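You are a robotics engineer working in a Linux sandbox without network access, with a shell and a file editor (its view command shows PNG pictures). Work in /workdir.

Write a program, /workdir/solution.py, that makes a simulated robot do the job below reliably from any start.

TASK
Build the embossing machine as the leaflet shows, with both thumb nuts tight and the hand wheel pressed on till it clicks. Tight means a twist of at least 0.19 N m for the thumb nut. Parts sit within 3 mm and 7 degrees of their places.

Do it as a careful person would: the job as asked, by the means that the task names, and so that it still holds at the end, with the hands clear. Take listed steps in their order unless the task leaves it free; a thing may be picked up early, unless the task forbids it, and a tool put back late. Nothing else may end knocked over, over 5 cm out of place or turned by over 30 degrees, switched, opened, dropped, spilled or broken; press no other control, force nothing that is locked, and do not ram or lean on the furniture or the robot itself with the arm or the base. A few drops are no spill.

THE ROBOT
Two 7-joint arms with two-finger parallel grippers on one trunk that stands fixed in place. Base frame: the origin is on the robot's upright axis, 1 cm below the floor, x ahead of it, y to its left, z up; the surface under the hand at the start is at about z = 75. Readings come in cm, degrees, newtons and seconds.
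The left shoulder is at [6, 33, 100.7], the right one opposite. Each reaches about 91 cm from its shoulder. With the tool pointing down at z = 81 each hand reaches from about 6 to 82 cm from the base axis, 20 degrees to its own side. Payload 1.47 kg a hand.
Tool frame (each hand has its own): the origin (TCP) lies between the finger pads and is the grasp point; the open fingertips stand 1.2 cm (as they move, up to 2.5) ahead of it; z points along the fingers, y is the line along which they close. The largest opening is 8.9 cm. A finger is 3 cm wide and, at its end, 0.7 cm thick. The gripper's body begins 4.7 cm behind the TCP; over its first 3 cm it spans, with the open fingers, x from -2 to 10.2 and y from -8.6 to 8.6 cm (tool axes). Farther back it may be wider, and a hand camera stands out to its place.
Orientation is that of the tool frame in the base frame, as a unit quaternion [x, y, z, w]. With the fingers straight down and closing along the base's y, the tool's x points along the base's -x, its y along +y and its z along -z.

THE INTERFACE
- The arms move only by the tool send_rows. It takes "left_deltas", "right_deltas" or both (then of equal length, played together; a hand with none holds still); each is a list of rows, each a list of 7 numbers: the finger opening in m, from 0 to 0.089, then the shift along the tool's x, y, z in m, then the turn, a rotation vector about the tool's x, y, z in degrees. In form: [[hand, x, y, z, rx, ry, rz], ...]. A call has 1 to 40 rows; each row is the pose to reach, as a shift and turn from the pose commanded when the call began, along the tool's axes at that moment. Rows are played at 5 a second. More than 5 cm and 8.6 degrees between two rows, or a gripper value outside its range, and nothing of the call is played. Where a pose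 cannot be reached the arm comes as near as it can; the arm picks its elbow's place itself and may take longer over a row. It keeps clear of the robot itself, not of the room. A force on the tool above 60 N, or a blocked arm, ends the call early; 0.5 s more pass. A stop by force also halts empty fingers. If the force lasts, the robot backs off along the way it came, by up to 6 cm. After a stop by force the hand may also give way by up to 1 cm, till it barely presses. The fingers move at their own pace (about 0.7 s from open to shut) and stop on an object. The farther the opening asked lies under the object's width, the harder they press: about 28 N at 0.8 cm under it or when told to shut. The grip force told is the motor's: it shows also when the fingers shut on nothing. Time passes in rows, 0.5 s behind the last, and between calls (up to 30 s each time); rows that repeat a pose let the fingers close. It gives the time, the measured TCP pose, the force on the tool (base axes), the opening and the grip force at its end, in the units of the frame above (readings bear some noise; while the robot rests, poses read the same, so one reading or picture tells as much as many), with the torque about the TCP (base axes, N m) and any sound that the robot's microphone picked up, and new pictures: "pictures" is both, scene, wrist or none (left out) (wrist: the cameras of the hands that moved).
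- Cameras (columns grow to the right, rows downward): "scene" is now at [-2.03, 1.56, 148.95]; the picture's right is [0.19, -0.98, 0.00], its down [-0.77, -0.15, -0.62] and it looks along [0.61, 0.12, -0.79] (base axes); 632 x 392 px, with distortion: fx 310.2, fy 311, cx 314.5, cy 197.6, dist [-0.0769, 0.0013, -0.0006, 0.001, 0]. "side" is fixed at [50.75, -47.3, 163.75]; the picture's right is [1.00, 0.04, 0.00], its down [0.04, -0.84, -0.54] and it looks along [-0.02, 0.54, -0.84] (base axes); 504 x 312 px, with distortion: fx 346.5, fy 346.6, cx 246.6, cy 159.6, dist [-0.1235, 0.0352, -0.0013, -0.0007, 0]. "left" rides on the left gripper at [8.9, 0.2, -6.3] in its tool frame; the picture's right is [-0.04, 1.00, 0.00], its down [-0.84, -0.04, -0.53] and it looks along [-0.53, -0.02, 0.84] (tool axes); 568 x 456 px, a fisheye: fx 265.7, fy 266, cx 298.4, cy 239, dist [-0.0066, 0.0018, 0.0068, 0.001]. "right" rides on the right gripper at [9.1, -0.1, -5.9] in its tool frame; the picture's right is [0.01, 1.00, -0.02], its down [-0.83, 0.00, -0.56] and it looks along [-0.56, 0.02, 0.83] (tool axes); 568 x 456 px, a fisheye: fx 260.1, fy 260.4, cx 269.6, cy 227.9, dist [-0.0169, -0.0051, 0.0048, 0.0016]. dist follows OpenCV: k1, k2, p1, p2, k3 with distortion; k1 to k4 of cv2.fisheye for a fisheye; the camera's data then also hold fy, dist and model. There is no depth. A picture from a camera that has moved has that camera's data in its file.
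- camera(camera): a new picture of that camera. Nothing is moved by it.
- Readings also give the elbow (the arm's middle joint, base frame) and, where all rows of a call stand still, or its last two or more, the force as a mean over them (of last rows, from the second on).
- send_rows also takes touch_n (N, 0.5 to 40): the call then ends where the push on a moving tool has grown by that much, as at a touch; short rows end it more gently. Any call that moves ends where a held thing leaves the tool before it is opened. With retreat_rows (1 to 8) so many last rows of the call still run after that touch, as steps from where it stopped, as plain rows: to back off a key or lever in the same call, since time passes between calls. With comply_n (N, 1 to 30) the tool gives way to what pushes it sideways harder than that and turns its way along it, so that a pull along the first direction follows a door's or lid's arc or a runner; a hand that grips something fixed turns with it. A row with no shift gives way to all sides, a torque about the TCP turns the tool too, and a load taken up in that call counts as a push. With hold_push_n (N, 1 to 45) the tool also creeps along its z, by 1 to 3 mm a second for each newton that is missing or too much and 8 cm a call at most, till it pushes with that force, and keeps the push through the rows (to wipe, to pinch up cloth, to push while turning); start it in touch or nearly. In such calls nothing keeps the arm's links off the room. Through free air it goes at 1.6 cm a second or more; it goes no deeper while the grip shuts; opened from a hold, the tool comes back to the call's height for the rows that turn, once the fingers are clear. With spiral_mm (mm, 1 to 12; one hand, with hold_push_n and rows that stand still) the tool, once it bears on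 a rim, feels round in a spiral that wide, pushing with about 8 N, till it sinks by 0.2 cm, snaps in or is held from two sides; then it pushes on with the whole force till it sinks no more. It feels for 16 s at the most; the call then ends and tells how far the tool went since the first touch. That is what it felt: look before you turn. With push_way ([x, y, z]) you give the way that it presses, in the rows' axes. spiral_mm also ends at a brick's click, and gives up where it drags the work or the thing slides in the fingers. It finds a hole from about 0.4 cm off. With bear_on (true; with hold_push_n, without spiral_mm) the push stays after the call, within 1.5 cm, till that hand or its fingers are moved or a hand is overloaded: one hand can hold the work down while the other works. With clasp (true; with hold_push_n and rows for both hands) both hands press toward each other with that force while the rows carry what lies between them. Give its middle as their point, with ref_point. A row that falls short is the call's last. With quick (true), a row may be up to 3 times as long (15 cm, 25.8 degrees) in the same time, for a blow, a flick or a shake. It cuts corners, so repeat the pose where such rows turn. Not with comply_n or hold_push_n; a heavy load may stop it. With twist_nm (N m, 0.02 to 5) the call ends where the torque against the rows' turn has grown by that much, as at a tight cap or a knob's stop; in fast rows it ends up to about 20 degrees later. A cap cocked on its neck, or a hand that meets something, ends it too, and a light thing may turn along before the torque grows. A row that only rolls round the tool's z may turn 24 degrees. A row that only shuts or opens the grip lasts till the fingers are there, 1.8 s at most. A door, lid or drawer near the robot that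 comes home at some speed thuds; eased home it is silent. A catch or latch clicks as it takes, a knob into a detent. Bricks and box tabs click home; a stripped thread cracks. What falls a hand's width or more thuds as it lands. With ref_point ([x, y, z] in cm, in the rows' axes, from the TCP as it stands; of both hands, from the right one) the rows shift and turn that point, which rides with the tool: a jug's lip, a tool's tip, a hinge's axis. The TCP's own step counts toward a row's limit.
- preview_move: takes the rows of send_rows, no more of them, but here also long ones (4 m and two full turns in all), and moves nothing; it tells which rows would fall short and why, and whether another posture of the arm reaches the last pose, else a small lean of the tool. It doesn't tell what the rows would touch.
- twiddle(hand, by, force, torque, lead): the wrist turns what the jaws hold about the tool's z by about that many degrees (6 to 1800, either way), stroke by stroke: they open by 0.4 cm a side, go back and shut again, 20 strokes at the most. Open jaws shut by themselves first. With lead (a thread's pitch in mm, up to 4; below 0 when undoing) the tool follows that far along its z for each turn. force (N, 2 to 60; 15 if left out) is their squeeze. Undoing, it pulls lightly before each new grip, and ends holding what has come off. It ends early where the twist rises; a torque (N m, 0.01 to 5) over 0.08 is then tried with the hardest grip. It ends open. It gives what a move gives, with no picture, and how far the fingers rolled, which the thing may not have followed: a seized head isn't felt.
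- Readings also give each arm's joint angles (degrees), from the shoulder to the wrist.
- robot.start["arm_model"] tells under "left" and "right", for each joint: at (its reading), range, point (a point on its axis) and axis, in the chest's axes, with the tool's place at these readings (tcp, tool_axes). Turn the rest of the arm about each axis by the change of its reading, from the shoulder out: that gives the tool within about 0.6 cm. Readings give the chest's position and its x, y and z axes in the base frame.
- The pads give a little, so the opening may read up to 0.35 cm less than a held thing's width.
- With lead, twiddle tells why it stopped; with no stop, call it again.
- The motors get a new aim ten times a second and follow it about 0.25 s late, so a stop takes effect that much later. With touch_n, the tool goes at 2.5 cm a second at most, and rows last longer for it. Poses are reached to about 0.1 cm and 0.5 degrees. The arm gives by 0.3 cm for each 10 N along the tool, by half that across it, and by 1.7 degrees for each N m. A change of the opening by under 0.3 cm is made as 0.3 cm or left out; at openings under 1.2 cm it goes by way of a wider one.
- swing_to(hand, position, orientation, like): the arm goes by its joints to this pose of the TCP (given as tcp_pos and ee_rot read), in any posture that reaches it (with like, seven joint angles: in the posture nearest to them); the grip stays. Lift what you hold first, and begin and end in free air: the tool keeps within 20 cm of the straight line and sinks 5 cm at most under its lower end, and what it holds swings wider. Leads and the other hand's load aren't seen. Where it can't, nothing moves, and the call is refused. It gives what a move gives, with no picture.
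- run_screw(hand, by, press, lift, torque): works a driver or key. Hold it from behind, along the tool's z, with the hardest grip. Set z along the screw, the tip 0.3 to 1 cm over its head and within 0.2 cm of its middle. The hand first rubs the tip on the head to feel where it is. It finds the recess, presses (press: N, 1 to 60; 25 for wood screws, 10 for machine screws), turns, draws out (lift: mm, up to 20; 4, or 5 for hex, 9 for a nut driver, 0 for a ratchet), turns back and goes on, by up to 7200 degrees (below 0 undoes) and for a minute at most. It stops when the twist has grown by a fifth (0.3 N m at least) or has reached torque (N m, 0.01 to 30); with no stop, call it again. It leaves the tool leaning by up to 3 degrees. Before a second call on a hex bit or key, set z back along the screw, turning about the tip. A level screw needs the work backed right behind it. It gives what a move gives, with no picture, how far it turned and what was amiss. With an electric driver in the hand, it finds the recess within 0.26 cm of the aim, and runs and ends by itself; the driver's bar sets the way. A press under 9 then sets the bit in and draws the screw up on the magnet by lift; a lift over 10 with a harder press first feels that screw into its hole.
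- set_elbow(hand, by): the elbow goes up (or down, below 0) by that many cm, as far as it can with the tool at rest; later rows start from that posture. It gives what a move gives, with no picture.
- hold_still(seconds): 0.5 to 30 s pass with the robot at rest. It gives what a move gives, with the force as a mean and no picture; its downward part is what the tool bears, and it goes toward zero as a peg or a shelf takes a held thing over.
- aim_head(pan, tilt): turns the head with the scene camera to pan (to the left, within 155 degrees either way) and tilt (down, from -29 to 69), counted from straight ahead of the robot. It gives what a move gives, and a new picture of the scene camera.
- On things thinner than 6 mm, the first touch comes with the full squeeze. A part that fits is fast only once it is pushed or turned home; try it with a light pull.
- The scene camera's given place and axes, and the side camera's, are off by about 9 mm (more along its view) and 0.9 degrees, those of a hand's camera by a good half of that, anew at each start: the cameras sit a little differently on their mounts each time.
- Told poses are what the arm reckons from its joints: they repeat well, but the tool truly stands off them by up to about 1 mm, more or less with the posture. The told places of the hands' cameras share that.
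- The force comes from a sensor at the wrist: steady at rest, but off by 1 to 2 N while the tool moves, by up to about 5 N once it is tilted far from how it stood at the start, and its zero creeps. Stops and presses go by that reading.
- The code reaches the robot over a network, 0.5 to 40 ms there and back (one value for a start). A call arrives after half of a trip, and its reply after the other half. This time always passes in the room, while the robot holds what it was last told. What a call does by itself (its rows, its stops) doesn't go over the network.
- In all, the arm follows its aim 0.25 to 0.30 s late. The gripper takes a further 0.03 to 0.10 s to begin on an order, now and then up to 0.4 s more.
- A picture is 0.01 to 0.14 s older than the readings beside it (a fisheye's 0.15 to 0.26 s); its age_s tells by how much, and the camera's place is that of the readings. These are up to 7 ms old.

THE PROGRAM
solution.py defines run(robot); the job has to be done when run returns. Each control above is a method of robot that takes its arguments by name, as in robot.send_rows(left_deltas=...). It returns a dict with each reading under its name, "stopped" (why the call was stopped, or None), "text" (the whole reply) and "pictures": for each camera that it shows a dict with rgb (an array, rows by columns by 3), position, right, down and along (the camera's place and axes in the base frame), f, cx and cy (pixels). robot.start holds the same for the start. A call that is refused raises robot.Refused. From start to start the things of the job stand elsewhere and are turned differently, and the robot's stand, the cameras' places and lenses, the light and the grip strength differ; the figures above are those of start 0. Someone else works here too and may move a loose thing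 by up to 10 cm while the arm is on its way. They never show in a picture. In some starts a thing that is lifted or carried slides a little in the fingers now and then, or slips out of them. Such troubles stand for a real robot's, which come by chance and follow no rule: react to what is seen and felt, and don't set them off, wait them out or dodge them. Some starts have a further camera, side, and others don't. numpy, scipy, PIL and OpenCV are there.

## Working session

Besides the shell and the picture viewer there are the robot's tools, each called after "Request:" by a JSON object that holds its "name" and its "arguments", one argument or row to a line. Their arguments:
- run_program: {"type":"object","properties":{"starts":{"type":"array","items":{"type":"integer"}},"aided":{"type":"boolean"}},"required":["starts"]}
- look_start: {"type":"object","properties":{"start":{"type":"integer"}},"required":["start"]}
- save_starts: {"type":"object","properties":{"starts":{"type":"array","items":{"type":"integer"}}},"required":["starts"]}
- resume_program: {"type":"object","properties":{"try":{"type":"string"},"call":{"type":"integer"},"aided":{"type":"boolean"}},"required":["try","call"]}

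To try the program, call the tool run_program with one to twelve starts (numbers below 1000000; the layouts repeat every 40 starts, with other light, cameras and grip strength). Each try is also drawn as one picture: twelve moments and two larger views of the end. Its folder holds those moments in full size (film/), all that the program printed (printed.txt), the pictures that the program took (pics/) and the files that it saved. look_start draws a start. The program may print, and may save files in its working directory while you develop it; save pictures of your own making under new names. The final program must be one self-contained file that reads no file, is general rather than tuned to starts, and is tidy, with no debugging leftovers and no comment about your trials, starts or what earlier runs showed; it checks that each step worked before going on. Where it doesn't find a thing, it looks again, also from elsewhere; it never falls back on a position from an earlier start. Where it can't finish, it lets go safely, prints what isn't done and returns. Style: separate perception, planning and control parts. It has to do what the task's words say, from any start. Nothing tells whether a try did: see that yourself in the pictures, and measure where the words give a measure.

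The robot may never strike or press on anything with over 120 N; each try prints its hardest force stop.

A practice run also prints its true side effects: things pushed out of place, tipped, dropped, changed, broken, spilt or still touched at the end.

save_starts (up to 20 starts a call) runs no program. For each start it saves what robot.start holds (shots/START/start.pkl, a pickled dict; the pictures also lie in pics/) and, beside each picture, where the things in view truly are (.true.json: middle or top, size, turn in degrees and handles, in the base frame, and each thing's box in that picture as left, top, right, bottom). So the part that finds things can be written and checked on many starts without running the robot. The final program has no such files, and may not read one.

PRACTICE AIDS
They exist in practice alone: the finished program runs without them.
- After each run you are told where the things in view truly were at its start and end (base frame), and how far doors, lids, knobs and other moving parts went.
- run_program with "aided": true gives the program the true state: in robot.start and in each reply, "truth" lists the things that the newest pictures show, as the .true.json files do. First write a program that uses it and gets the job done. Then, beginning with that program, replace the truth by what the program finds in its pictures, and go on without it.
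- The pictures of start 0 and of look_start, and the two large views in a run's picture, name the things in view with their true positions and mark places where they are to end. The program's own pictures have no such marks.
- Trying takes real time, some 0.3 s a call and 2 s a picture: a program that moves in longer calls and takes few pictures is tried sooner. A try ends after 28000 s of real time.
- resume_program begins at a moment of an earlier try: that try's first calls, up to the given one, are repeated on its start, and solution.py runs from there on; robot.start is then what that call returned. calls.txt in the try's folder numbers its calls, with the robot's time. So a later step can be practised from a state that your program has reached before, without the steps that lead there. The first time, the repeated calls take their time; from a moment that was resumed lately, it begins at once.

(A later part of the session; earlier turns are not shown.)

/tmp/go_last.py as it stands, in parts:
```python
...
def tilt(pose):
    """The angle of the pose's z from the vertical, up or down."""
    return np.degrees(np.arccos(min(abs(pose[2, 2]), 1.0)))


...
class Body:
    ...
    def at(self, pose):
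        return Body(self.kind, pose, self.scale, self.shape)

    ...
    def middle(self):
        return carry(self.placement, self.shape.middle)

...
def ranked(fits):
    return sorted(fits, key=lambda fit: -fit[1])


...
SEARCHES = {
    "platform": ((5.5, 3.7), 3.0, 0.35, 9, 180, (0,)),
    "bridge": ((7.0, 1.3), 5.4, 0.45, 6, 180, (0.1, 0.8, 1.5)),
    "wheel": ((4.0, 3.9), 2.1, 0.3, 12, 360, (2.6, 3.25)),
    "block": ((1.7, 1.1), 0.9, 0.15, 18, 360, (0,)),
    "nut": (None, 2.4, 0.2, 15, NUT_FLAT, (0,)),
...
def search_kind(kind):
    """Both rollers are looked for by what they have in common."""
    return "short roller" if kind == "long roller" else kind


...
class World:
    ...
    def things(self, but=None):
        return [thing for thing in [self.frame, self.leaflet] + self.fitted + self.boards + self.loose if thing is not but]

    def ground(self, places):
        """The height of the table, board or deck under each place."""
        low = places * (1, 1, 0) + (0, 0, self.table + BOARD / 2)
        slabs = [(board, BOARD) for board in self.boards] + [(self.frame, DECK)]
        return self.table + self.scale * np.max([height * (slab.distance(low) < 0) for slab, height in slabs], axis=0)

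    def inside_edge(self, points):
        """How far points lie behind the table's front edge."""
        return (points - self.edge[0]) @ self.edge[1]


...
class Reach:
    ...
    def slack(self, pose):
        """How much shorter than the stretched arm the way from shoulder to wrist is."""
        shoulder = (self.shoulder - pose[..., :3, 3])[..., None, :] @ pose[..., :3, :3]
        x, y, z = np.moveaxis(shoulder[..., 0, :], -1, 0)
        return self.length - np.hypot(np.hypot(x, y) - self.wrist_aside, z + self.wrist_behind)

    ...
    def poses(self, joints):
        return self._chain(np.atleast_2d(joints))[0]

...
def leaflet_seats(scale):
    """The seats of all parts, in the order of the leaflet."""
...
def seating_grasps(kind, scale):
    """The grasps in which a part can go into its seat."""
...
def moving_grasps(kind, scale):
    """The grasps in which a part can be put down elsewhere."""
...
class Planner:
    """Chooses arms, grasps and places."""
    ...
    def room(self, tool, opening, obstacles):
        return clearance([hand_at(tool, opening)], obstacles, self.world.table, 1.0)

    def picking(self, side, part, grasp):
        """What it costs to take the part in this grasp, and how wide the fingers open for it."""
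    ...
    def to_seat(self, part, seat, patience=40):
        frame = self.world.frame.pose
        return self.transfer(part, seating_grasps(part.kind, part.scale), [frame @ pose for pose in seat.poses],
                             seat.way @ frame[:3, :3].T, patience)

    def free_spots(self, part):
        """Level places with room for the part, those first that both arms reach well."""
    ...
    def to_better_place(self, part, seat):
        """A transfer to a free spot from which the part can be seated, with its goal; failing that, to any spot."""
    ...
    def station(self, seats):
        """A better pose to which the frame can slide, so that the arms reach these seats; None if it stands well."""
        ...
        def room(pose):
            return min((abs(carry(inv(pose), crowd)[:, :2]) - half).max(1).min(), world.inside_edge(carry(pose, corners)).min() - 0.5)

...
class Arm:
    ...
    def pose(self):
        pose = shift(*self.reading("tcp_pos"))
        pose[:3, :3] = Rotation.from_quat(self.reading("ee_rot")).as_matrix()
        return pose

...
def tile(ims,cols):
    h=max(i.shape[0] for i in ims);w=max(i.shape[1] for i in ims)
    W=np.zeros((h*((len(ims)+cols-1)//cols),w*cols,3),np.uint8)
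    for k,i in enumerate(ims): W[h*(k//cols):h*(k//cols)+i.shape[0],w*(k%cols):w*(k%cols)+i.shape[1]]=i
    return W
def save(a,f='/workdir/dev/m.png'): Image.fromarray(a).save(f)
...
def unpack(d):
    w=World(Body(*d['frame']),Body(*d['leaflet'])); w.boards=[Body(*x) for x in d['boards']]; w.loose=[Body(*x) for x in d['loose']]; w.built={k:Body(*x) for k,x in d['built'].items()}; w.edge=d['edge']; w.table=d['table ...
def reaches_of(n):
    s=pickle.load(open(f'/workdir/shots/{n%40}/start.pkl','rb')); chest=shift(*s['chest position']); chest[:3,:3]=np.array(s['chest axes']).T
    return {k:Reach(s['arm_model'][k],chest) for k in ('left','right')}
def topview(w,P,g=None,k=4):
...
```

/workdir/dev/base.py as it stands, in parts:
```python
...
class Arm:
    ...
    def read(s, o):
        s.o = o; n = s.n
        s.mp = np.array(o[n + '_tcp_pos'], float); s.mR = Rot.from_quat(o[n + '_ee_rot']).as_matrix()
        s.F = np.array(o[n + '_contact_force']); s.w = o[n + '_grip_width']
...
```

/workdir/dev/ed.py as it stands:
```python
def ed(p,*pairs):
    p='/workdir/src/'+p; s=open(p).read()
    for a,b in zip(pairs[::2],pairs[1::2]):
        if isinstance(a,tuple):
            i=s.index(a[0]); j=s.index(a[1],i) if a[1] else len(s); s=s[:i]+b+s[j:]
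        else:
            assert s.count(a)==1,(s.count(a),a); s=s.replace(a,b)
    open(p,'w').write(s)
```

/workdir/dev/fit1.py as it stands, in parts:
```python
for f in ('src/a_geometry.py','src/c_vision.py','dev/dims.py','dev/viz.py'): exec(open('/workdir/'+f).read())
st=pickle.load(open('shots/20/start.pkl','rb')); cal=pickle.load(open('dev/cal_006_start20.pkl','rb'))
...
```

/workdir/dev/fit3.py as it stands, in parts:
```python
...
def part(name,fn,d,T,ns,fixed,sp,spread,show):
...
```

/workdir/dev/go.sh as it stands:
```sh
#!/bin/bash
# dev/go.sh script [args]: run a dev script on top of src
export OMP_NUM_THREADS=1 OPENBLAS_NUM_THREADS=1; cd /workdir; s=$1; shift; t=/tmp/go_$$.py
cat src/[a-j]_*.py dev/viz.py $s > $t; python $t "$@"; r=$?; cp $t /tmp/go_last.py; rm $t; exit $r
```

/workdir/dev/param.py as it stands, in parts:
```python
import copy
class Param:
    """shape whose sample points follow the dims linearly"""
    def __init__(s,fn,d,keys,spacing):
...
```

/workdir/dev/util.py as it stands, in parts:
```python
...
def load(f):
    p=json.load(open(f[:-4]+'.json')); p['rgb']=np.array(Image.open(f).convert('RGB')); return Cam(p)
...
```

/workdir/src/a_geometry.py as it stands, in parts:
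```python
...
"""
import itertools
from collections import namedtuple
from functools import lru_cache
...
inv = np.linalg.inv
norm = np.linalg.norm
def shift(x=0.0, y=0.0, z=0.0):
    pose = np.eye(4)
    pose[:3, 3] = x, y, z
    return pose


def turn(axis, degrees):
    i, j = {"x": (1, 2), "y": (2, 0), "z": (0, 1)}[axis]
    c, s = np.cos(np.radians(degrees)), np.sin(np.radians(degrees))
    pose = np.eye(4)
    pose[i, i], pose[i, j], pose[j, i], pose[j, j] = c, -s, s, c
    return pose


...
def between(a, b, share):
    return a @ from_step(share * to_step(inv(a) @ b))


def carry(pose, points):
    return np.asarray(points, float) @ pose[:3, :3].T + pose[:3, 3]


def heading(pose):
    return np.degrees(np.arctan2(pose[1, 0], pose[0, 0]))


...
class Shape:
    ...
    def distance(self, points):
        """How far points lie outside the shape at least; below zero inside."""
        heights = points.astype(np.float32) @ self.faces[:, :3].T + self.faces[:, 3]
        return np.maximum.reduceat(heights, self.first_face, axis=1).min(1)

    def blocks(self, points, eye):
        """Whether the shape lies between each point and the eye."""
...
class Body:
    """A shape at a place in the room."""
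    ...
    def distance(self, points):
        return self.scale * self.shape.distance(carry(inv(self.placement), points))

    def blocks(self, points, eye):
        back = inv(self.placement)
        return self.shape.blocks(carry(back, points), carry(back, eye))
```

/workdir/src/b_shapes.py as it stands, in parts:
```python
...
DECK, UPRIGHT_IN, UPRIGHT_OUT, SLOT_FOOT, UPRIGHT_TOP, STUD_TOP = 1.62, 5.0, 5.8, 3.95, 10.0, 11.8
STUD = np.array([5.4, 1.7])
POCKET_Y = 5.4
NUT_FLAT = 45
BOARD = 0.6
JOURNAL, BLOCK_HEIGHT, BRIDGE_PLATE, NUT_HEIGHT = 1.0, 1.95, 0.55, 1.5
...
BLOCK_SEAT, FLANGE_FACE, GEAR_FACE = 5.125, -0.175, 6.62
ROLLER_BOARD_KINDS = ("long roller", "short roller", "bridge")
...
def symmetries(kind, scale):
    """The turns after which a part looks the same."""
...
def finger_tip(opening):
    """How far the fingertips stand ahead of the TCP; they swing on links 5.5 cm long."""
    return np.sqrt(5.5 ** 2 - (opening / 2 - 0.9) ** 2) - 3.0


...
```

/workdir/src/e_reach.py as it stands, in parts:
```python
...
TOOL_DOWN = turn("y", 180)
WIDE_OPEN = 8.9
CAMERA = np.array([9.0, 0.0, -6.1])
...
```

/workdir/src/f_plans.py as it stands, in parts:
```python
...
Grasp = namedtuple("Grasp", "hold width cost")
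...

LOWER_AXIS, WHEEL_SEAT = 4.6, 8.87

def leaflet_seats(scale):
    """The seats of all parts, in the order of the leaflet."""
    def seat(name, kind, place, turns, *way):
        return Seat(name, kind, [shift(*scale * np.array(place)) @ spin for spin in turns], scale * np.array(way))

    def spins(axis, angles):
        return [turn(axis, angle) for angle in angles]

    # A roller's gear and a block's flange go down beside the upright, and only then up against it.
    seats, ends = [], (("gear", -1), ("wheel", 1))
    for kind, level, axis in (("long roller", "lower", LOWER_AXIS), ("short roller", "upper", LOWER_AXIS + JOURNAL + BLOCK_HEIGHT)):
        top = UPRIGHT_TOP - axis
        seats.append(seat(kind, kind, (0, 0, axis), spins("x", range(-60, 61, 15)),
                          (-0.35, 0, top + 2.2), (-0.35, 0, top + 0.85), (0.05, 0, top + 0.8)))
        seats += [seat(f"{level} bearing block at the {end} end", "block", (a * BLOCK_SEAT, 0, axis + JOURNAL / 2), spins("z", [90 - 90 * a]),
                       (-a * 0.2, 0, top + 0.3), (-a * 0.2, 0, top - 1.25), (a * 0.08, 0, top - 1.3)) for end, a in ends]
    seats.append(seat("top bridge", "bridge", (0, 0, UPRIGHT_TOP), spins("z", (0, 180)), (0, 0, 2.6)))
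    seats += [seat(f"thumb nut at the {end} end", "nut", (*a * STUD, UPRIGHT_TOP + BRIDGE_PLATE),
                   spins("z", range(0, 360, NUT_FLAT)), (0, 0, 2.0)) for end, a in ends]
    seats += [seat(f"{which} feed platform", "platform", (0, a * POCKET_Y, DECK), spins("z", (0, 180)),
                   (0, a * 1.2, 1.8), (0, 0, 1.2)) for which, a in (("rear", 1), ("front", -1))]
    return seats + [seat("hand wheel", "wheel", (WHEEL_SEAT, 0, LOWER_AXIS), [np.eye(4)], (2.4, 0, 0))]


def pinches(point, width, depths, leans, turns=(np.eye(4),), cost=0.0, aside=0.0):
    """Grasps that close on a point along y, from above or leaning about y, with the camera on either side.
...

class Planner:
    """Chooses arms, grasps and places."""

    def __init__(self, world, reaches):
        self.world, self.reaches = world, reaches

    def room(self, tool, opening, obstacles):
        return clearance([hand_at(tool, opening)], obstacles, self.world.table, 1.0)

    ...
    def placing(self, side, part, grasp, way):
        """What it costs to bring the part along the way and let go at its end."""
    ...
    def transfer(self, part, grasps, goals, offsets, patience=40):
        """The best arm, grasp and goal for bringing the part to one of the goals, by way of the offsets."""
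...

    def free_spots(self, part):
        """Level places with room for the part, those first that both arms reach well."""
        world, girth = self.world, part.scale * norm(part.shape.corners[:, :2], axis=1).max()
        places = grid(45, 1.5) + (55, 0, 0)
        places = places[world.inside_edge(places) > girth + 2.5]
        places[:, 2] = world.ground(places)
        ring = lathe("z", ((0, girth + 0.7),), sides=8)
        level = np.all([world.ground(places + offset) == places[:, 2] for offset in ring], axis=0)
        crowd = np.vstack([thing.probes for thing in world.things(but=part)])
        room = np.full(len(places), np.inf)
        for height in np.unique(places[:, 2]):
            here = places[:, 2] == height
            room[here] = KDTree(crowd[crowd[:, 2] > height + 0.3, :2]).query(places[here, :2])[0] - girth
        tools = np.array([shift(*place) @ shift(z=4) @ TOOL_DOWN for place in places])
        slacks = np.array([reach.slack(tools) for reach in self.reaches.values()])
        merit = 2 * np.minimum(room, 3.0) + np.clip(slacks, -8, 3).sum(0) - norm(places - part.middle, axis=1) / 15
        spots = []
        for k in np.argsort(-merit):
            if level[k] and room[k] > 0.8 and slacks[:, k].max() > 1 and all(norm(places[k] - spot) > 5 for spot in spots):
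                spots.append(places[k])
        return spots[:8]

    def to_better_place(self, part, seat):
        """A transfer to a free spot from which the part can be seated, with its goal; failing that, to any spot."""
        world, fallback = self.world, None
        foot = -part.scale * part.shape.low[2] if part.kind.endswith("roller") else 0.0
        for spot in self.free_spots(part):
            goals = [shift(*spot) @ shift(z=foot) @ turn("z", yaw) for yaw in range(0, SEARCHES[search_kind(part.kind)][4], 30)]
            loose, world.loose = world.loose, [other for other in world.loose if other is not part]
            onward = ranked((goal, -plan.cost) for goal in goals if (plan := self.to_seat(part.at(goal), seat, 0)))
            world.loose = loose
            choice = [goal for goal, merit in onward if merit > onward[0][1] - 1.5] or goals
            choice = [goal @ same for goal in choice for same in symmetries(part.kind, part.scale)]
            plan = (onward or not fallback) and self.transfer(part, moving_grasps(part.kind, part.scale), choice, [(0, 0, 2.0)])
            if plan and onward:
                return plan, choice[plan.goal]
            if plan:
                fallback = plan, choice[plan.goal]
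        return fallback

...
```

```bash
cd /workdir && cat > dev/p2.py <<'E'
from collections import Counter
def why(P,side,part,g):
    tool=part.pose@g.hold; ob=P.world.things(but=part); r=P.reaches[side]
    if np.degrees(np.arccos(-tool[2,2]))>62: return 'lean'
    if r.slack(tool)<.4: return 'slack'
    op=min(g.width+.7,8.9)
    if P.room(tool,op,[])<=.1: return 'table'
    for o in ob:
        if P.room(tool,op,[o])<=.1: return o.kind
    if P.room(tool,op,[part])<=.03: return 'self'
    c=P.picking(side,part,g)
    return 'ok%d'%round(tilt(tool)) if np.isfinite(c[0]) else 'posture' if c[1] else 'way'
ims=[]
for n in map(int,sys.argv[1:]):
    w=unpack(pickle.load(open(f'dev/worlds/{n}.pkl','rb'))); P=Planner(w,reaches_of(n)); seats=leaflet_seats(w.scale)
    g=P.station(seats)
    if g is not None: w.frame=w.frame.at(g)
    for seat in seats:
        parts=[p for p in w.loose if p.kind==seat.kind]
        plans=[(p,t) for p in parts if (t:=P.to_seat(p,seat))]
        if not plans:
            p=parts[0]
            for k in range(2):
                r=P.to_better_place(p,seat)
                if not r: break
                t,goal=r; w.loose.remove(p); p=p.at(goal); w.loose.append(p)
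                if (t:=P.to_seat(p,seat)): plans=[(p,t)]; break
        if plans: p,t=min(plans,key=lambda x:x[1].cost); gl=t.goal
        else:
            gl=0; print(n,seat.name,p.middle.round(1),round(tilt(p.pose),1),'table',round(w.table,2),'spots',[s[:2].round().tolist() for s in P.free_spots(p)]); ims.append(topview(w,P))
            for side in P.reaches:
                print('  pick',side,dict(Counter(why(P,side,p,g) for g in moving_grasps(p.kind,p.scale))))
                w.loose.remove(p)
                print('  seat',side,dict(Counter(why(P,side,p.at(w.frame.pose@seat.poses[0]),g) for g in seating_grasps(p.kind,p.scale)))); w.loose.append(p)
        w.loose.remove(p); w.built[seat.name]=p.at(seat.poses[gl])
if ims: save(tile(ims,2))
E
dev/go.sh dev/p2.py 7 12 14 11
```

```text
7 upper bearing block at the gear end [58.6 -8.  74.5] 5.0 table 72.98 spots [[54.0, -2.0], [61.0, 0.0], [48.0, -4.0], [64.0, 4.0], [67.0, 0.0], [46.0, 2.0], [43.0, -18.0], [44.0, -24.0]]
  pick left {'platform': 53, 'lean': 224, 'slack': 34, 'fittings board': 22, 'table': 9}
  seat left {'ok3': 2, 'ok8': 2, 'ok13': 2}
  pick right {'platform': 57, 'lean': 224, 'table': 14, 'fittings board': 27, 'slack': 20}
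  seat right {'ok3': 2, 'ok8': 2, 'ok13': 2}
12 upper bearing block at the wheel end [64.2 -7.8 76.1] 0.0 table 74.6 spots [[52.0, -8.0], [54.0, -15.0], [54.0, 16.0], [46.0, 16.0], [49.0, 21.0], [67.0, 0.0], [60.0, -10.0], [58.0, -4.0]]
  pick left {'platform': 8, 'lean': 210, 'slack': 70, 'fittings board': 36, 'table': 7, 'frame': 11}
  seat left {'ok3': 2, 'ok8': 2, 'ok13': 2}
  pick right {'platform': 6, 'lean': 210, 'slack': 42, 'fittings board': 57, 'table': 16, 'frame': 11}
  seat right {'ok3': 2, 'ok8': 2, 'ok13': 2}
14 upper bearing block at the wheel end [55.8  2.9 75.2] 90.0 table 74.57 spots [[54.0, -4.0], [58.0, 0.0], [62.0, -6.0], [56.0, -10.0], [48.0, 22.0], [52.0, 2.0], [56.0, -16.0], [50.0, 14.0]]
  pick left {'lean': 270, 'table': 36, 'fittings board': 6, 'ok30': 2, 'ok15': 2, 'frame': 18, 'slack': 8}
  seat left {'ok3': 2, 'ok8': 2, 'ok13': 2}
  pick right {'lean': 270, 'table': 24, 'fittings board': 6, 'ok30': 2, 'ok15': 2, 'frame': 14, 'slack': 24}
  seat right {'ok3': 2, 'ok8': 2, 'ok13': 2}
14 hand wheel [64.2  0.2 78.2] 3.1 table 74.57 spots [[62.0, -4.0], [67.0, -2.0], [58.0, -15.0], [49.0, 24.0], [56.0, -9.0], [70.0, 3.0], [60.0, -21.0], [48.0, 30.0]]
  pick left {'slack': 8}
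  seat left {'bridge': 1, 'ok10': 1, 'ok20': 2, 'posture': 2, 'slack': 2}
  pick right {'nut': 1, 'ok12': 1, 'ok22': 2, 'ok32': 2, 'ok42': 1, 'fittings board': 1}
  seat right {'bridge': 1, 'ok10': 1, 'ok20': 2, 'ok30': 2, 'ok40': 2}
11 rear feed platform [62.5 12.  75.4] 0.0 table 73.28 spots [[62.0, 12.0], [72.0, 45.0], [66.0, -44.0], [72.0, -44.0], [62.0, 45.0], [76.0, 42.0], [76.0, -28.0], [76.0, -40.0]]
  pick left {'frame': 4, 'nut': 2, 'ok10': 4, 'ok0': 4, 'ok20': 2, 'ok30': 4, 'ok40': 1, 'roller board': 1, 'lean': 30, 'table': 1, 'posture': 1, 'ok45': 2, 'ok15': 4, 'slack': 6}
  seat left {'frame': 4, 'bridge': 4, 'slack': 10}
  pick right {'frame': 4, 'nut': 2, 'ok10': 2, 'slack': 20, 'lean': 30, 'table': 1, 'ok60': 1, 'ok45': 2, 'ok30': 2, 'ok15': 2}
  seat right {'frame': 4, 'bridge': 5, 'ok0': 1, 'slack': 8}
11 hand wheel [ 70.  -17.9  77.2] 4.1 table 73.28 spots [[61.0, 10.0], [67.0, 10.0], [73.0, -21.0], [67.0, -21.0], [76.0, -28.0], [74.0, -40.0], [68.0, -42.0], [62.0, -42.0]]
  pick left {'slack': 8}
  seat left {'slack': 8}
  pick right {'nut': 1, 'ok13': 1, 'ok23': 2, 'ok33': 2, 'ok43': 1, 'fittings board': 1}
  seat right {'bridge': 1, 'ok10': 1, 'nut': 1, 'ok20': 1, 'ok30': 2, 'ok40': 2}
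```

View /workdir/dev/m.png

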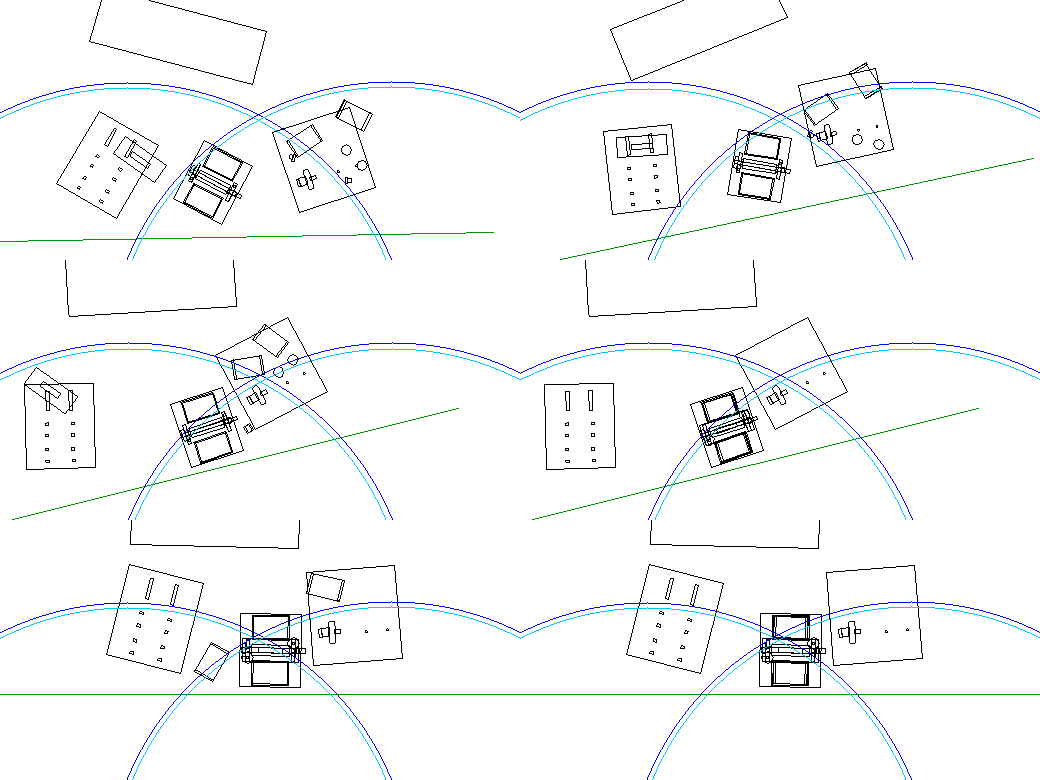

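```bash
cd /workdir && grep -E '>>' runs/018_start2/log.txt | sed 's/  */ /g' | cut -c1-170 | tail -32; grep -E '>> (check|=====)' runs/012_start2/log.txt runs/012_start17/log.txt -h | sed 's/  */ /g' | grep -v hover | cut -c1-150
```

```text
>> load 0.68 [ 0. 0.01 0.12 -0. -0.01 0. ] true-est [ 0.05 0.02 -0. ] yaw 27.5 tilt 91
>> frame 0.53 [ 0.1 -0.02 -0. 0. 0. 0.51] true-est [ 0.2 0.05 -0.04] yaw -0.2 tilt 0
>> load 0.7 [-0.09 0.02 -0.01 -0. 0.01 0. ] true-est [0.1 0.01 0.01] yaw 27.5 tilt 91
>> frame 0.43 [ 0.16 0.03 -0.01 0. 0. -0.77] true-est [ 0.03 0.02 -0.03] yaw 0.6 tilt 0
>> load 0.72 [ 0. -0.01 -0.01 0. 0.01 -0. ] true-est [0.19 0.02 0.11] yaw 27.9 tilt 91
>> frame 0.49 [-0.06 0.06 -0.01 0. 0. -0.27] true-est [ 0.09 -0.03 -0.03] yaw 0.9 tilt 0
>> load 0.72 [-0.01 0. 0.02 0. 0.01 0. ] true-est [ 0.16 -0.06 0.02] yaw 24.5 tilt 91
>> [([56.2, -13.5, 79.0], 149.0, 90), ([50.3, -22.9, 79.1], -5.0, 91)]
>> hold [ 11.88 -0. 5.75 15.56 0.21 179.23]
>> brace [ 0.08 -0.09 0.02 0.3 0.04 -0.19] [1. 0.8 0.3]
>> ===== braced call 319 cpu 4
>> touch [-0.18 0.02 -0.05] [ 1.07 -1.34 -0.5 ] [-0.07 -0.14 -0.01] 5.25 stopped in row 30 (right hand): the force on the tool changed by as much as was asked; the comman
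>> [([56.1, -13.5, 79.0], 148.0, 90), ([51.8, -20.7, 79.0], -8.0, 90)]
>> push [-0.2 0.03 -0.05] [ 4.77 -1.6 -0.71] [-0.1 -0.12 0.02] 5.25 None {}
>> push [-0.21 0.02 -0.07] [ 6.95 -1.72 -0.13] [-0.1 -0.13 0.03] 5.25 None {}
>> push [-0.26 0.04 -0.08] [10.36 -2.38 0.9 ] [-0.09 -0.13 0.07] 5.25 None {}
>> [([56.2, -13.5, 79.0], 148.0, 90), ([51.8, -20.6, 79.0], -27.0, 90)]
>> push [-0.36 0.04 -0.08] [12.15 -2.34 1.67] [-0.11 -0.12 0.08] 5.25 None {}
>> push [-0.49 0.09 -0.09] [13.42 -2.2 2.31] [-0.14 -0.12 0.09] 5.25 None {}
>> push [-0.61 0.09 -0.1 ] [15. -1.93 2.73] [-0.08 -0.16 0.09] 5.25 None {}
>> [([56.4, -13.2, 79.0], 149.0, 90), ([52.0, -20.3, 79.0], -25.0, 90)]
>> push [-0.71 0.1 -0.12] [16.33 -1.69 3.23] [-0.07 -0.1 0.08] 5.25 None {}
>> push [-1. 0.11 -0.05] [16.36 -2.29 4.26] [-0.13 -0.1 0.14] 5.25 None {'heard': 'snap'}
>> push [-1.06 0.11 -0.08] [18.64 -2.53 4.78] [-0.12 -0.07 0.2 ] 5.25 None {}
>> [([56.6, -12.9, 79.0], 149.0, 90), ([52.3, -20.0, 79.0], -15.0, 90)]
>> push [-1.19 0.14 -0.07] [20.05 -2.75 4.98] [-0.14 -0.03 0.23] 5.25 None {}
>> push [-1.33 0.14 -0.07] [20.78 -2.98 5.27] [-0.19 -0.04 0.24] 5.25 None {}
>> push [-1.47 0.17 -0.07] [21.5 -2.65 5.4 ] [-0.15 -0.06 0.23] 5.25 None {}
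>> [([56.9, -12.6, 79.0], 149.0, 90), ([52.6, -19.6, 79.0], -15.0, 90)]
>> push [-1.56 0.2 -0.09] [23.82 -3.25 6.27] [-0.17 -0.04 0.27] 5.25 None {}
>> push [-1.71 0.2 -0.05] [25.8 -2.95 6.99] [-0.11 -0.04 0.29] 5.25 None {}
>> [([57.0, -12.4, 79.0], 149.0, 90), ([52.7, -19.4, 79.0], -14.0, 90)]
>> ===== surveyed call 38 cpu 28
>> ===== long roller call 38 cpu 29
>> check 0.73 0.49 [-0.09 0.01 -0.01 -0.52 2.16 0.17] true-est [-0.27 0.03 -0.03] yaw -0.5 tilt 90
>> ===== lower bearing block at the gear end call 65 cpu 30
>> check 0.66 0.76 [-0.09 -0.01 -0.04 0. -0.99 0.22] true-est [-0.01 0.01 -0.02] yaw -0.7 tilt 0
>> ===== lower bearing block at the wheel end call 85 cpu 32
>> ===== lower bearing block at the wheel end call 90 cpu 32
>> check 0.72 0.73 [-0.12 0.02 0.01 1.28 -1.48 0.32] true-est [ 0.04 0.04 -0.02] yaw -0.4 tilt 2
>> ===== short roller call 130 cpu 35
>> check 0.76 0.75 [-0.09 0. -0.07 -0.02 0.12 -0.25] true-est [-0.18 0.02 -0.02] yaw -0.6 tilt 90
>> ===== upper bearing block at the gear end call 156 cpu 36
>> check 0.65 0.87 [-0.08 -0.04 -0.01 -0.21 -1.21 0.7 ] true-est [ 0.06 0.06 -0. ] yaw 1.2 tilt 0
>> ===== upper bearing block at the wheel end call 198 cpu 39
>> check 0.74 0.48 [-0.11 -0.08 -0.05 -0.88 0.54 0.78] true-est [-0.17 -0.01 0. ] yaw 1.4 tilt 1
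>> ===== top bridge call 230 cpu 44
>> check 0.72 0.59 [-0.07 -0.01 0.18 -1.21 0.41 0.31] true-est [ 0.06 -0.08 0.12] yaw 0.5 tilt 0
>> ===== thumb nut at the gear end call 253 cpu 46
>> ===== surveyed call 39 cpu 28
>> ===== long roller call 51 cpu 29
>> check 0.59 0.71 [-0.16 0.04 0.01 0.3 0.24 0.01] true-est [-0.19 0.11 0.03] yaw 0.3 tilt 90
>> ===== lower bearing block at the gear end call 81 cpu 31
>> check 0.68 0.7 [-0.11 -0.08 -0.06 0.21 -2.14 -0.71] true-est [ 0.17 0.12 -0.03] yaw 0.1 tilt 0
>> ===== lower bearing block at the wheel end call 104 cpu 32
>> check 0.73 0.49 [-0.1 -0. 0. -0.32 -0.22 0.08] true-est [-0.2 -0.08 -0.03] yaw -0.8 tilt 0
>> ===== short roller call 126 cpu 34
>> check 0.63 0.63 [ 0.05 0. 0.06 0.31 -0.24 0.02] true-est [-0.36 0.05 -0.08] yaw 0.2 tilt 90
>> ===== upper bearing block at the gear end call 150 cpu 35
>> check 0.67 0.71 [-0.07 -0.05 -0.06 -0.59 2.2 0.33] true-est [-0. 0.09 -0.02] yaw -0.0 tilt 0
>> ===== upper bearing block at the wheel end call 174 cpu 37
>> check 0.67 0.61 [ 0. 0.07 -0.01 2.5 1.61 1.16] true-est [0.07 0.02 0.01] yaw -1.0 tilt 0
>> ===== top bridge call 211 cpu 39
>> ===== top bridge call 301 cpu 95
>> ===== thumb nut at the gear end call 391 cpu 151
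```

```bash
cd /workdir && PYTHONPATH=dev python - <<'E'
from ed import ed
ed('f_plans.py',
'LOWER_AXIS, WHEEL_SEAT = 4.6, 8.87','LOWER_AXIS, WHEEL_SEAT = 4.6, 8.55',
'[np.eye(4)], (2.4, 0, 0))]','[np.eye(4)], (2.7, 0, 0))]',
'class Planner:','''def bracing(scale, distance):
    """The tool's pose, in the frame's axes, in which its shut fingertips stand so far from the lower gear's face."""
    return (shift(-GEAR_FACE * scale - distance, 0, (LOWER_AXIS - 0.1) * scale) @ turn("y", -22) @ shift(-1.62)
            @ TOOL_DOWN @ shift(z=0.15 - finger_tip(SHUT)))


def resting_poses(part, spot, slant=0):
    """Poses in which the part can be let go at the spot; from a slant it falls onto its foot."""
    foot = turn("y", -WHEEL_REST) if part.kind == "wheel" else np.eye(4)
    slants = [turn(axis, sense * slant) for axis in "xy" for sense in (-1, 1)] if slant else [np.eye(4)]
    return [set_on(part, spot, turn("z", yaw) @ over @ foot)
            for yaw in range(0, SEARCHES[search_kind(part.kind)][4], 30) for over in slants]


class Planner:''',
('    def free_spots(self, part):','        world, girth'),'''    def without(self, *parts):
        """A planner for the table as it would be without these loose parts."""
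        world = copy.copy(self.world)
        world.loose = [part for part in world.loose if part not in parts]
        return Planner(world, self.reaches)

    def free_spots(self, part, shunned=None):
        """Level places with room for the part: far from a shunned point, or else where both arms reach."""
''',
'''        merit = 2 * np.minimum(room, 3.0) + np.clip(slacks, -8, 3).sum(0) - norm(places - part.middle, axis=1) / 15
''','''        merit = 2 * np.minimum(room, 3.0) + np.minimum(slacks.max(0), 3) - norm(places - part.middle, axis=1) / 15
        if shunned is None:
            merit += np.clip(slacks.min(0), -8, 3)
        else:
            merit += np.minimum(np.minimum(*(norm(places - point, axis=1) for point in (shunned, world.frame.middle))), 22)
''',
('    def to_better_place(self',None),'''    def to_any(self, part, goals):
        """The best transfer after which the part looks as at one of the goals, with its goal."""
        goals = [goal @ same for goal in goals for same in symmetries(part.kind, part.scale)]
        plan = goals and self.transfer(part, moving_grasps(part.kind, part.scale), goals, [(0, 0, 2.0)])
        return (plan, goals[plan.goal]) if plan else None

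    def to_better_place(self, part, seat):
        """A transfer to a free spot from which the part can be seated; failing that, to any spot."""
        spots, later = self.free_spots(part), self.without(part)
        for spot in spots:
            onward = ranked((goal, -plan.cost) for goal in resting_poses(part, spot) if (plan := later.to_seat(part.at(goal), seat, 0)))
            if move := self.to_any(part, [goal for goal, merit in onward if merit > onward[0][1] - 1.5]):
                return move
        return self.to_spots(part, spots)

    def to_spots(self, part, spots):
        for slant, spot in itertools.product((0, 20), spots):
            if move := self.to_any(part, resting_poses(part, spot, slant)):
                return move
        return None

    def can_take(self, part):
        return self.transfer(part, moving_grasps(part.kind, part.scale), [part.pose], [(0, 0, 2.0)], 0) is not None

    def clearing(self, part):
        """A loose part that keeps the hands from this one, and a transfer that takes it out of the way."""
        near = sorted((other for other in self.world.loose if other is not part), key=lambda other: other.distance(part.probes).min())[:4]
        for others in itertools.chain(itertools.combinations(near, 1), itertools.combinations(near, 2)):
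            if self.without(*others).can_take(part):
                for other in others:
                    if self.to_spots(other, self.free_spots(other, part.middle)):
                        return other
        return None

    def aside(self, side, part, hold, width):
        """A pose in which the arm can put down the part that it holds."""
        for spot in self.free_spots(part):
            costs = [(self.placing(side, part, Grasp(hold, width, 0.0), [shift(z=2.0) @ goal, goal]), n, goal)
                     for n, goal in enumerate(resting_poses(part, spot))]
            if np.isfinite(min(costs)[0]):
                return min(costs)[2]
        return None

    # ----- where the frame stands

    def station_cost(self, poses, seats):
        """How badly the arms reach the seats with the frame at each of the poses."""
        world, cost = self.world, np.zeros(len(poses))
        for seat in seats:
            place = seat.poses[0][:3, 3]
            hand = shift(*place) @ shift(z=max(seat.way[0, 2], 3.0) + 3.0)
            leans = {"platform": turn("x", -10 * np.sign(place[1])), "wheel": turn("y", 25)}
            tools = poses @ hand @ leans.get(seat.kind, np.eye(4)) @ TOOL_DOWN
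            short = {side: np.maximum(0, 2.0 - reach.slack(tools)) for side, reach in self.reaches.items()}
            owner = "left" if seat.kind in ROLLER_BOARD_KINDS else "right"
            cost += 3 * np.minimum(*short.values()) + 0.6 * np.minimum(short[owner], 2.0)
            if seat.kind == "wheel":
                cost += 3 * short["right"] + 3 * np.maximum(0, 2.0 - self.reaches["left"].slack(poses @ shift(z=3) @ bracing(world.scale, 0)))
                crowd = np.vstack([thing.probes for thing in [world.leaflet] + world.boards])
                tall = KDTree(crowd[crowd[:, 2] > world.table + 1.7, :2])
                cost += 2 * np.maximum(0, 7.0 - tall.query((poses @ shift(*place + seat.way[0]))[:, :2, 3])[0])
        return cost

    def station(self, due, later):
        """A better pose to which the frame can slide, so that the arms reach the seats; None if it stands well."""
        world, frame = self.world, self.world.frame
        moves = np.array([(0, 0, 0), *itertools.product(range(-20, 9), range(-16, 17), range(-60, 61, 5))], float)
        poses = np.array([shift(x, y) @ frame.pose @ turn("z", yaw) for x, y, yaw in moves])
        half, corners = frame.scale * frame.shape.high[:2], frame.scale * frame.shape.solids[0]
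        margin = world.inside_edge(corners @ poses[:, :3, :3].swapaxes(1, 2) + poses[:, None, :3, 3]).min(1)
        cost = self.station_cost(poses, due) + 0.3 * self.station_cost(poses, later) + 0.8 * np.maximum(0, 1.0 - margin)
        for part in world.loose:
            cost += np.maximum(0, 3.5 + part.radius - (abs((inv(poses) @ np.r_[part.middle, 1])[:, :2]) - half).max(1))
        cost += norm(moves[:, :2], axis=1) / 20 + abs(moves[:, 2]) / 60
        crowd = np.vstack([thing.probes for thing in [world.leaflet] + world.boards + world.loose])
        crowd = crowd[(crowd[:, 2] < world.table + 6) & (norm(crowd - frame.middle, axis=1) < 40)]

        def room(pose):
            return (abs(carry(inv(pose), crowd)[:, :2]) - half).max(1).min()

        for k in np.argsort(cost):
            if cost[k] > cost[0] - 1.0:
                break
            if margin[k] > -1.5 and room(poses[k]) > 1.0 and all(
                    room(between(frame.pose, poses[k], share)) > min(0.6, room(frame.pose) - 0.1) for share in np.linspace(0.1, 0.9, 9)):
                return poses[k]
        return None

    def frame_slide(self, goal):
        """The transfer that slides the frame to the goal: by the bridge's handle once that is fast, else by an upright."""
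        world, scale, leans = self.world, self.world.scale, range(-40, 41, 10)
        kinds = [part.kind for part in world.built.values()]
        if "nut" in kinds:
            world = copy.copy(world)
            world.frame, world.built = world.machine, {}
            grasps = pinches((0, 0, (UPRIGHT_TOP + 1.9) * scale), 1.25 * scale, (0.9, 0.6, 0.3), leans)
        else:
            grasps = [grasp for a in (-1, 1) for grasp in
                      pinches(scale * np.array([a * STUD[0], -a * 0.9, 9.0]), 0.8 * scale, (0.9, 0.5), leans, [turn("z", 90)])
                      + pinches(scale * np.array([a * STUD[0], 0, 9.5]), 5.2 * scale, (1.5,), leans, cost=1.0)]
        return Planner(world, self.reaches).transfer(world.frame, grasps, [goal], [(0, 0, 0)])
''')
ed('f_plans.py','''"""A loose part that keeps the hands from this one, and a transfer that takes it out of the way."""''','''"""A loose part that keeps the hands from this one and can be taken out of the way."""''')
ed('a_geometry.py','import itertools\n','import copy\nimport itertools\n',
'''        return self.shape.blocks(carry(back, points), carry(back, eye))
''','''        return self.shape.blocks(carry(back, points), carry(back, eye))


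def set_on(body, spot, axes):
    """The pose with these axes in which the body stands over the spot and touches its level."""
    turned = body.at(axes)
    return shift(*spot - np.r_[turned.middle[:2], carry(turned.placement, body.shape.corners)[:, 2].min()]) @ axes
''')
ed('b_shapes.py','NUT_FLAT = 45\n','NUT_FLAT, WHEEL_REST = 45, 39\n')
ed('e_reach.py','WIDE_OPEN = 8.9','SHUT, WIDE_OPEN = 0.6, 8.9')
E
cat > dev/p1.py <<'E'
for n in sys.argv[1:]:
    w=unpack(pickle.load(open(f'dev/worlds/{n}.pkl','rb'))); P=Planner(w,reaches_of(int(n))); seats=leaflet_seats(w.scale); t0=time.time()
    print(n,'F',w.frame.pose[:2,3].round(),round(heading(w.frame.pose)),end=' ')
    for i,seat in enumerate(seats):
        if i==0 or i>8:
            k=9 if i==0 else i+1; g=P.station(seats[i:k],seats[k:])
            if g is not None:
                tr=P.frame_slide(g); print('<->',g[:2,3].round(),round(heading(g)),P.station_cost(np.array([w.frame.pose,g]),seats[i:k]).round(1),'m%.1f'%w.inside_edge(carry(g,w.scale*w.frame.shape.solids[0])).min(),tr and tr.side[0],end=' ')
                if tr: w.frame=w.frame.at(g)
        s=seat.kind[:2]; plans=[]
        for k in range(4):
            parts=[p for p in w.loose if p.kind==seat.kind]
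            if not parts: s+=' none'; parts=[Body(seat.kind,np.eye(4),w.scale)]; w.loose+=parts; p=parts[0]; break
            plans=[(p,t) for p in parts if (t:=P.to_seat(p,seat))]
            if plans: break
            p=max(parts,key=P.can_take)
            if P.can_take(p): q,r=p,P.to_better_place(p,seat)
            else: q=P.clearing(p); r=q and P.to_spots(q,P.free_spots(q,p.middle))
            if not r: break
            t,goal=r; w.loose.remove(q); w.loose.append(q.at(goal if tilt(goal)<5 or q.kind=='wheel' else set_on(q,np.r_[q.at(goal).middle[:2],w.ground(q.at(goal).middle[None])],turn('z',heading(goal))))); s+=f'[{"" if q is p else q.kind[:2]}{t.side[0]}{t.cost:.0f}{"t" if tilt(goal)>5 else ""}]'
            if q is p: p=w.loose[-1]
        if plans:
            p,t=min(plans,key=lambda x:x[1].cost); s+=f' {t.side[0].upper()}{t.cost:.0f}'; gl=t.goal
        else: s+=' FAIL'; gl=0
        w.loose.remove(p); w.built[seat.name]=p.at(seat.poses[gl]); print(s,end=', ',flush=True)
    print(f'{time.time()-t0:.0f}s')
E
(dev/go.sh dev/p1.py 1 11 4 0 3 17 > /tmp/p1a.txt 2>&1 &) ; timeout 570 dev/go.sh dev/p1.py 10 14 13 5 2 15 > /tmp/p1b.txt 2>&1; sleep 15; cat /tmp/p1a.txt /tmp/p1b.txt
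```

```text
1 F [71.  9.] -118 <-> [62.  5.] -78 [17.8  0.2] m0.3 l lo L0, bl L3, bl R4, sh L0, bl[r0] L2, bl[r0] R3, br L1, nu R1, nu[plr7][r8] R1, <-> [63.  9.] -78 [1.8 1.2] m1.8 l pl[r2] L2, pl R1, wh R1, 7s
11 F [71.  3.] -101 <-> [62.  2.] -91 [67.1  0.3] m-1.3 r lo L0, bl R3, bl R2, sh L2, bl R3, bl[r1] R2, br L2, nu R0, nu R0, <-> [62.  7.] -91 [10.4  4.6] m-1.3 l pl[r3] L2, <-> [65.  7.] -91 [0. 0.] m1.7 l pl R7, wh R1, 5s
4 F [57.  3.] -43 lo L0, bl R2, bl R2, sh L0, bl R3, bl[r1] R2, br L0, nu R0, nu R0, <-> [55.  2.] -43 [1.2 0. ] m5.7 l pl L1, pl R2, wh R1, 4s
0 F [63. 19.] -129 <-> [50. 13.] -129 [7.2 0. ] m5.2 l lo L0, bl L2, bl R2, sh L0, bl R2, bl[r0] R2, br L0, nu L1, nu R0, pl R1, pl R1, wh L1, 5s
3 F [73.  7.] -104 <-> [58.  3.] -99 [100.   0.] m0.9 l lo L0, bl R2, bl R2, sh L0, bl R2, bl R2, br L0, nu R0, nu R0, pl R3, pl R2, wh R1, 3s
17 F [73. -9.] -118 <-> [62. -6.] -118 [82.7  0. ] m3.8 r lo L0, bl R2, bl R2, sh L0, bl R5, bl[r0] R2, br L5, nu R0, nu R0, pl R1, pl R1, wh R1, 3s
10 F [72. 10.] -78 <-> [62.  5.] -73 [63.1  1.1] m-1.0 l lo L0, bl R3, bl R3, sh L0, bl[r0] R3, bl[r0] L2, br L0, nu R1, nu[plr3][r4] L0, <-> [63. 10.] -73 [2.7 1.2] m1.2 l pl FAIL, pl R1, wh R1, 6s
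14 F [65. 22.] -52 <-> [53. 14.] -77 [7.2 0.2] m-0.6 l lo L0, bl R3, bl R3, sh L0, bl R3, bl[l13t] L2, br L1, nu R3, nu R3, <-> [56. 15.] -137 [1.2 0. ] m0.9 l pl L1, pl L7, wh R3, 11s
13 F [ 72. -16.] -40 <-> [ 57. -13.] -40 [30.5  0. ] m3.1 r lo L0, bl R2, bl R2, sh none FAIL, bl R3, bl[r1] R2, br L1, nu R2, nu[r1] R0, pl R1, pl R1, wh R1, 4s
5 F [55. 19.] -24 <-> [49. 13.] -29 [4.1 0. ] m1.0 l lo L0, bl L2, bl L2, sh L0, bl R2, bl R2, br L0, nu R1, nu R1, pl L2, pl R2, wh R1, 4s
2 F [ 57. -13.] -122 lo R0, bl R2, bl R4, sh L0, bl[r0] R2, bl[r3] R2, br R0, nu R0, nu R0, pl R1, pl R1, wh R1, 4s
15 F [ 70. -21.] -52 <-> [ 64. -21.] -52 [4.  3.6] m2.1 r lo R4, bl R2, bl R4, sh R4, bl[r3] R2, bl[r0] R2, br R9, nu R1, nu R1, pl R1, pl R2, wh R1, 5s
```

```bash
cd /workdir && python - <<'E'
s=open('dev/p1.py').read()
p2=open('dev/p2.py').read()
head=p2[:p2.index('ims=[]')]+'ims=[]\n'
s=head+s.replace("else: s+=' FAIL'; gl=0","""else:
            s+=' FAIL'; gl=0; print('\\n',seat.name,p.middle.round(1),round(tilt(p.pose),1),'table',round(w.table,2),'spots',[s[:2].round().tolist() for s in P.free_spots(p)]); ims.append(topview(w,P))
            for side in P.reaches:
                print('  pick',side,dict(Counter(why(P,side,p,g) for g in moving_grasps(p.kind,p.scale))))
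                print('  seat',side,dict(Counter(why(P.without(p),side,p.at(w.frame.pose@seat.poses[0]),g) for g in seating_grasps(p.kind,p.scale))))""")+"if ims: save(tile(ims,2))\n"
open('dev/p1.py','w').write(s)
E
dev/go.sh dev/p1.py 10
```

```text
10 F [72. 10.] -78 <-> [62.  5.] -73 [63.1  1.1] m-1.0 l lo L0, bl R3, bl R3, sh L0, bl[r0] R3, bl[r0] L2, br L0, nu R1, nu[plr3][r4] L0, <-> [63. 10.] -73 [2.7 1.2] m1.2 l 
 rear feed platform [ 84.  -21.   76.9] 0.0 table 74.14 spots []
  pick left {'slack': 36, 'lean': 30}
  seat left {'frame': 4, 'bridge': 6, 'ok0': 1, 'ok10': 1, 'slack': 6}
  pick right {'slack': 28, 'ok40': 1, 'wheel': 1, 'lean': 30, 'table': 1, 'ok60': 1, 'ok45': 2, 'ok30': 2}
  seat right {'frame': 4, 'bridge': 2, 'slack': 12}
pl FAIL, pl R1, wh R1, 6s
```

View /workdir/dev/m.png

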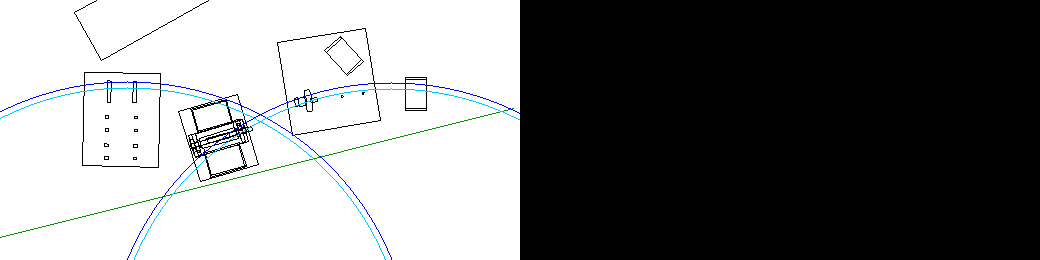

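```bash
cd /workdir && PYTHONPATH=dev python - <<'E'
from ed import ed
ed('f_plans.py',
'''            cost += 3 * np.minimum(*short.values()) + 0.6 * np.minimum(short[owner], 2.0)
''','''            cost += 3 * np.minimum(*short.values()) + 0.6 * np.minimum(short[owner], 10.0 if seat.kind == "platform" else 2.0)
''',
'''        moves = np.array([(0, 0, 0), *itertools.product(range(-20, 9), range(-16, 17), range(-60, 61, 5))], float)
''','''        yaws = range(-130, 131, 10) if world.built else range(-60, 61, 5)
        moves = np.array([(0, 0, 0), *itertools.product(range(-20, 9), range(-16, 17), yaws)], float)
''',
'''            return (abs(carry(inv(pose), crowd)[:, :2]) - half).max(1).min()
''','''            return min((abs(carry(inv(pose), crowd)[:, :2]) - half).max(1).min(), world.inside_edge(carry(pose, corners)).min() + 4)
''',
'world.inside_edge(places) > girth + 2.5','world.inside_edge(places) > girth + 2.0',
'slacks[:, k].max() > 1 and','slacks[:, k].max() > -3 and')
E
(dev/go.sh dev/p1.py 1 11 4 0 3 17 > /tmp/p1a.txt 2>&1 &) ; timeout 570 dev/go.sh dev/p1.py 10 14 5 2 15 > /tmp/p1b.txt 2>&1; sleep 15; cat /tmp/p1a.txt /tmp/p1b.txt | sed 's/lo .*br/../'
```

```text
1 F [71.  9.] -118 <-> [61.  5.] -83 [17.8  0. ] m-0.5 l .. L1, nu R1, nu[plr7][r8] R1, pl[r1] L2, <-> [63.  6.] -83 [0. 0.] m1.7 l pl R1, wh R1, 8s
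11 F [71.  3.] -101 <-> [62. -2.] -91 [67.1  0. ] m-1.3 r .. L2, nu R0, nu R0, <-> [65.  0.] -141 [11.6  0.8] m-0.7 l pl[r3] R2, <-> [67.  1.] -111 [0. 0.] m1.7 l pl R7, wh R1, 5s
4 F [57.  3.] -43 .. L0, nu R0, nu R0, <-> [55.  2.] -43 [1.3 0. ] m5.7 l pl L1, pl R2, wh R1, 5s
0 F [63. 19.] -129 <-> [50. 13.] -129 [7.2 0. ] m5.2 l .. L0, nu L1, nu R0, pl R1, pl R1, wh L1, 5s
3 F [73.  7.] -104 <-> [58.  3.] -99 [100.   0.] m0.9 l .. L0, nu R0, nu R0, pl R3, pl R2, wh R1, 4s
17 F [73. -9.] -118 <-> [62. -6.] -118 [82.7  0. ] m3.8 r .. L5, nu R0, nu R0, pl R1, pl R1, wh R1, 3s
10 F [72. 10.] -78 <-> [62.  4.] -73 [63.1  0.3] m-1.2 l .. L0, nu R0, nu[plr3][r4] R0, <-> [62. 11.] -133 [6.9 2.2] m-1.3 l pl[r7] L3, <-> [65. 11.] -113 [0.5 0. ] m1.0 l pl R1, wh R1, 7s
14 F [65. 22.] -52 <-> [53. 14.] -77 [7.2 0.2] m-0.6 l .. L1, nu R3, nu R3, <-> [56. 15.] -137 [2.9 0. ] m0.9 l pl L1, pl L7, wh R3, 13s
5 F [55. 19.] -24 <-> [49. 13.] -29 [4.1 0. ] m1.0 l .. L0, nu R1, nu R1, pl L2, pl R2, wh R1, 5s
2 F [ 57. -13.] -122 .. R0, nu R0, nu R0, pl R1, pl R1, wh R1, 5s
15 F [ 70. -21.] -52 <-> [ 64. -21.] -52 [4.  3.6] m2.1 r .. R9, nu R1, nu R1, pl R1, pl R2, wh R1, 5s
```

```bash
cd /workdir && cat runs/01[2-8]_*/log.txt | grep -oE "\['[^0-9].*|\[\".*" | sed -E 's/[0-9.]+/N/g' | sort | uniq -c | sort -rn | cut -c1-330 | head -12; grep -hE '>> stroke' runs/016_start2/log.txt | sed 's/  */ /g' | cut -c1-120
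```

```text
    271 ['taken']
     42 ["stopped in row N (right hand): the force on the tool changed by as much as was asked; the commanded pose now lies on the row's line, as far along as the tool got"]
     10 ["stopped in row N (left hand): the force on the tool changed by as much as was asked; the commanded pose now lies on the row's line, as far along as the tool got"]
      3 ['fingers rolled: N', 'strokes: N', 'stopped: the jaws are shut, and hold nothing']
      2 ['stopped in row N (right hand): the torque grew by the amount asked; the commanded pose is now the measured one']
      1 ['heard: snap']
      1 ['fingers rolled: N', 'strokes: N', 'stopped: the grip shut on nothing']
```

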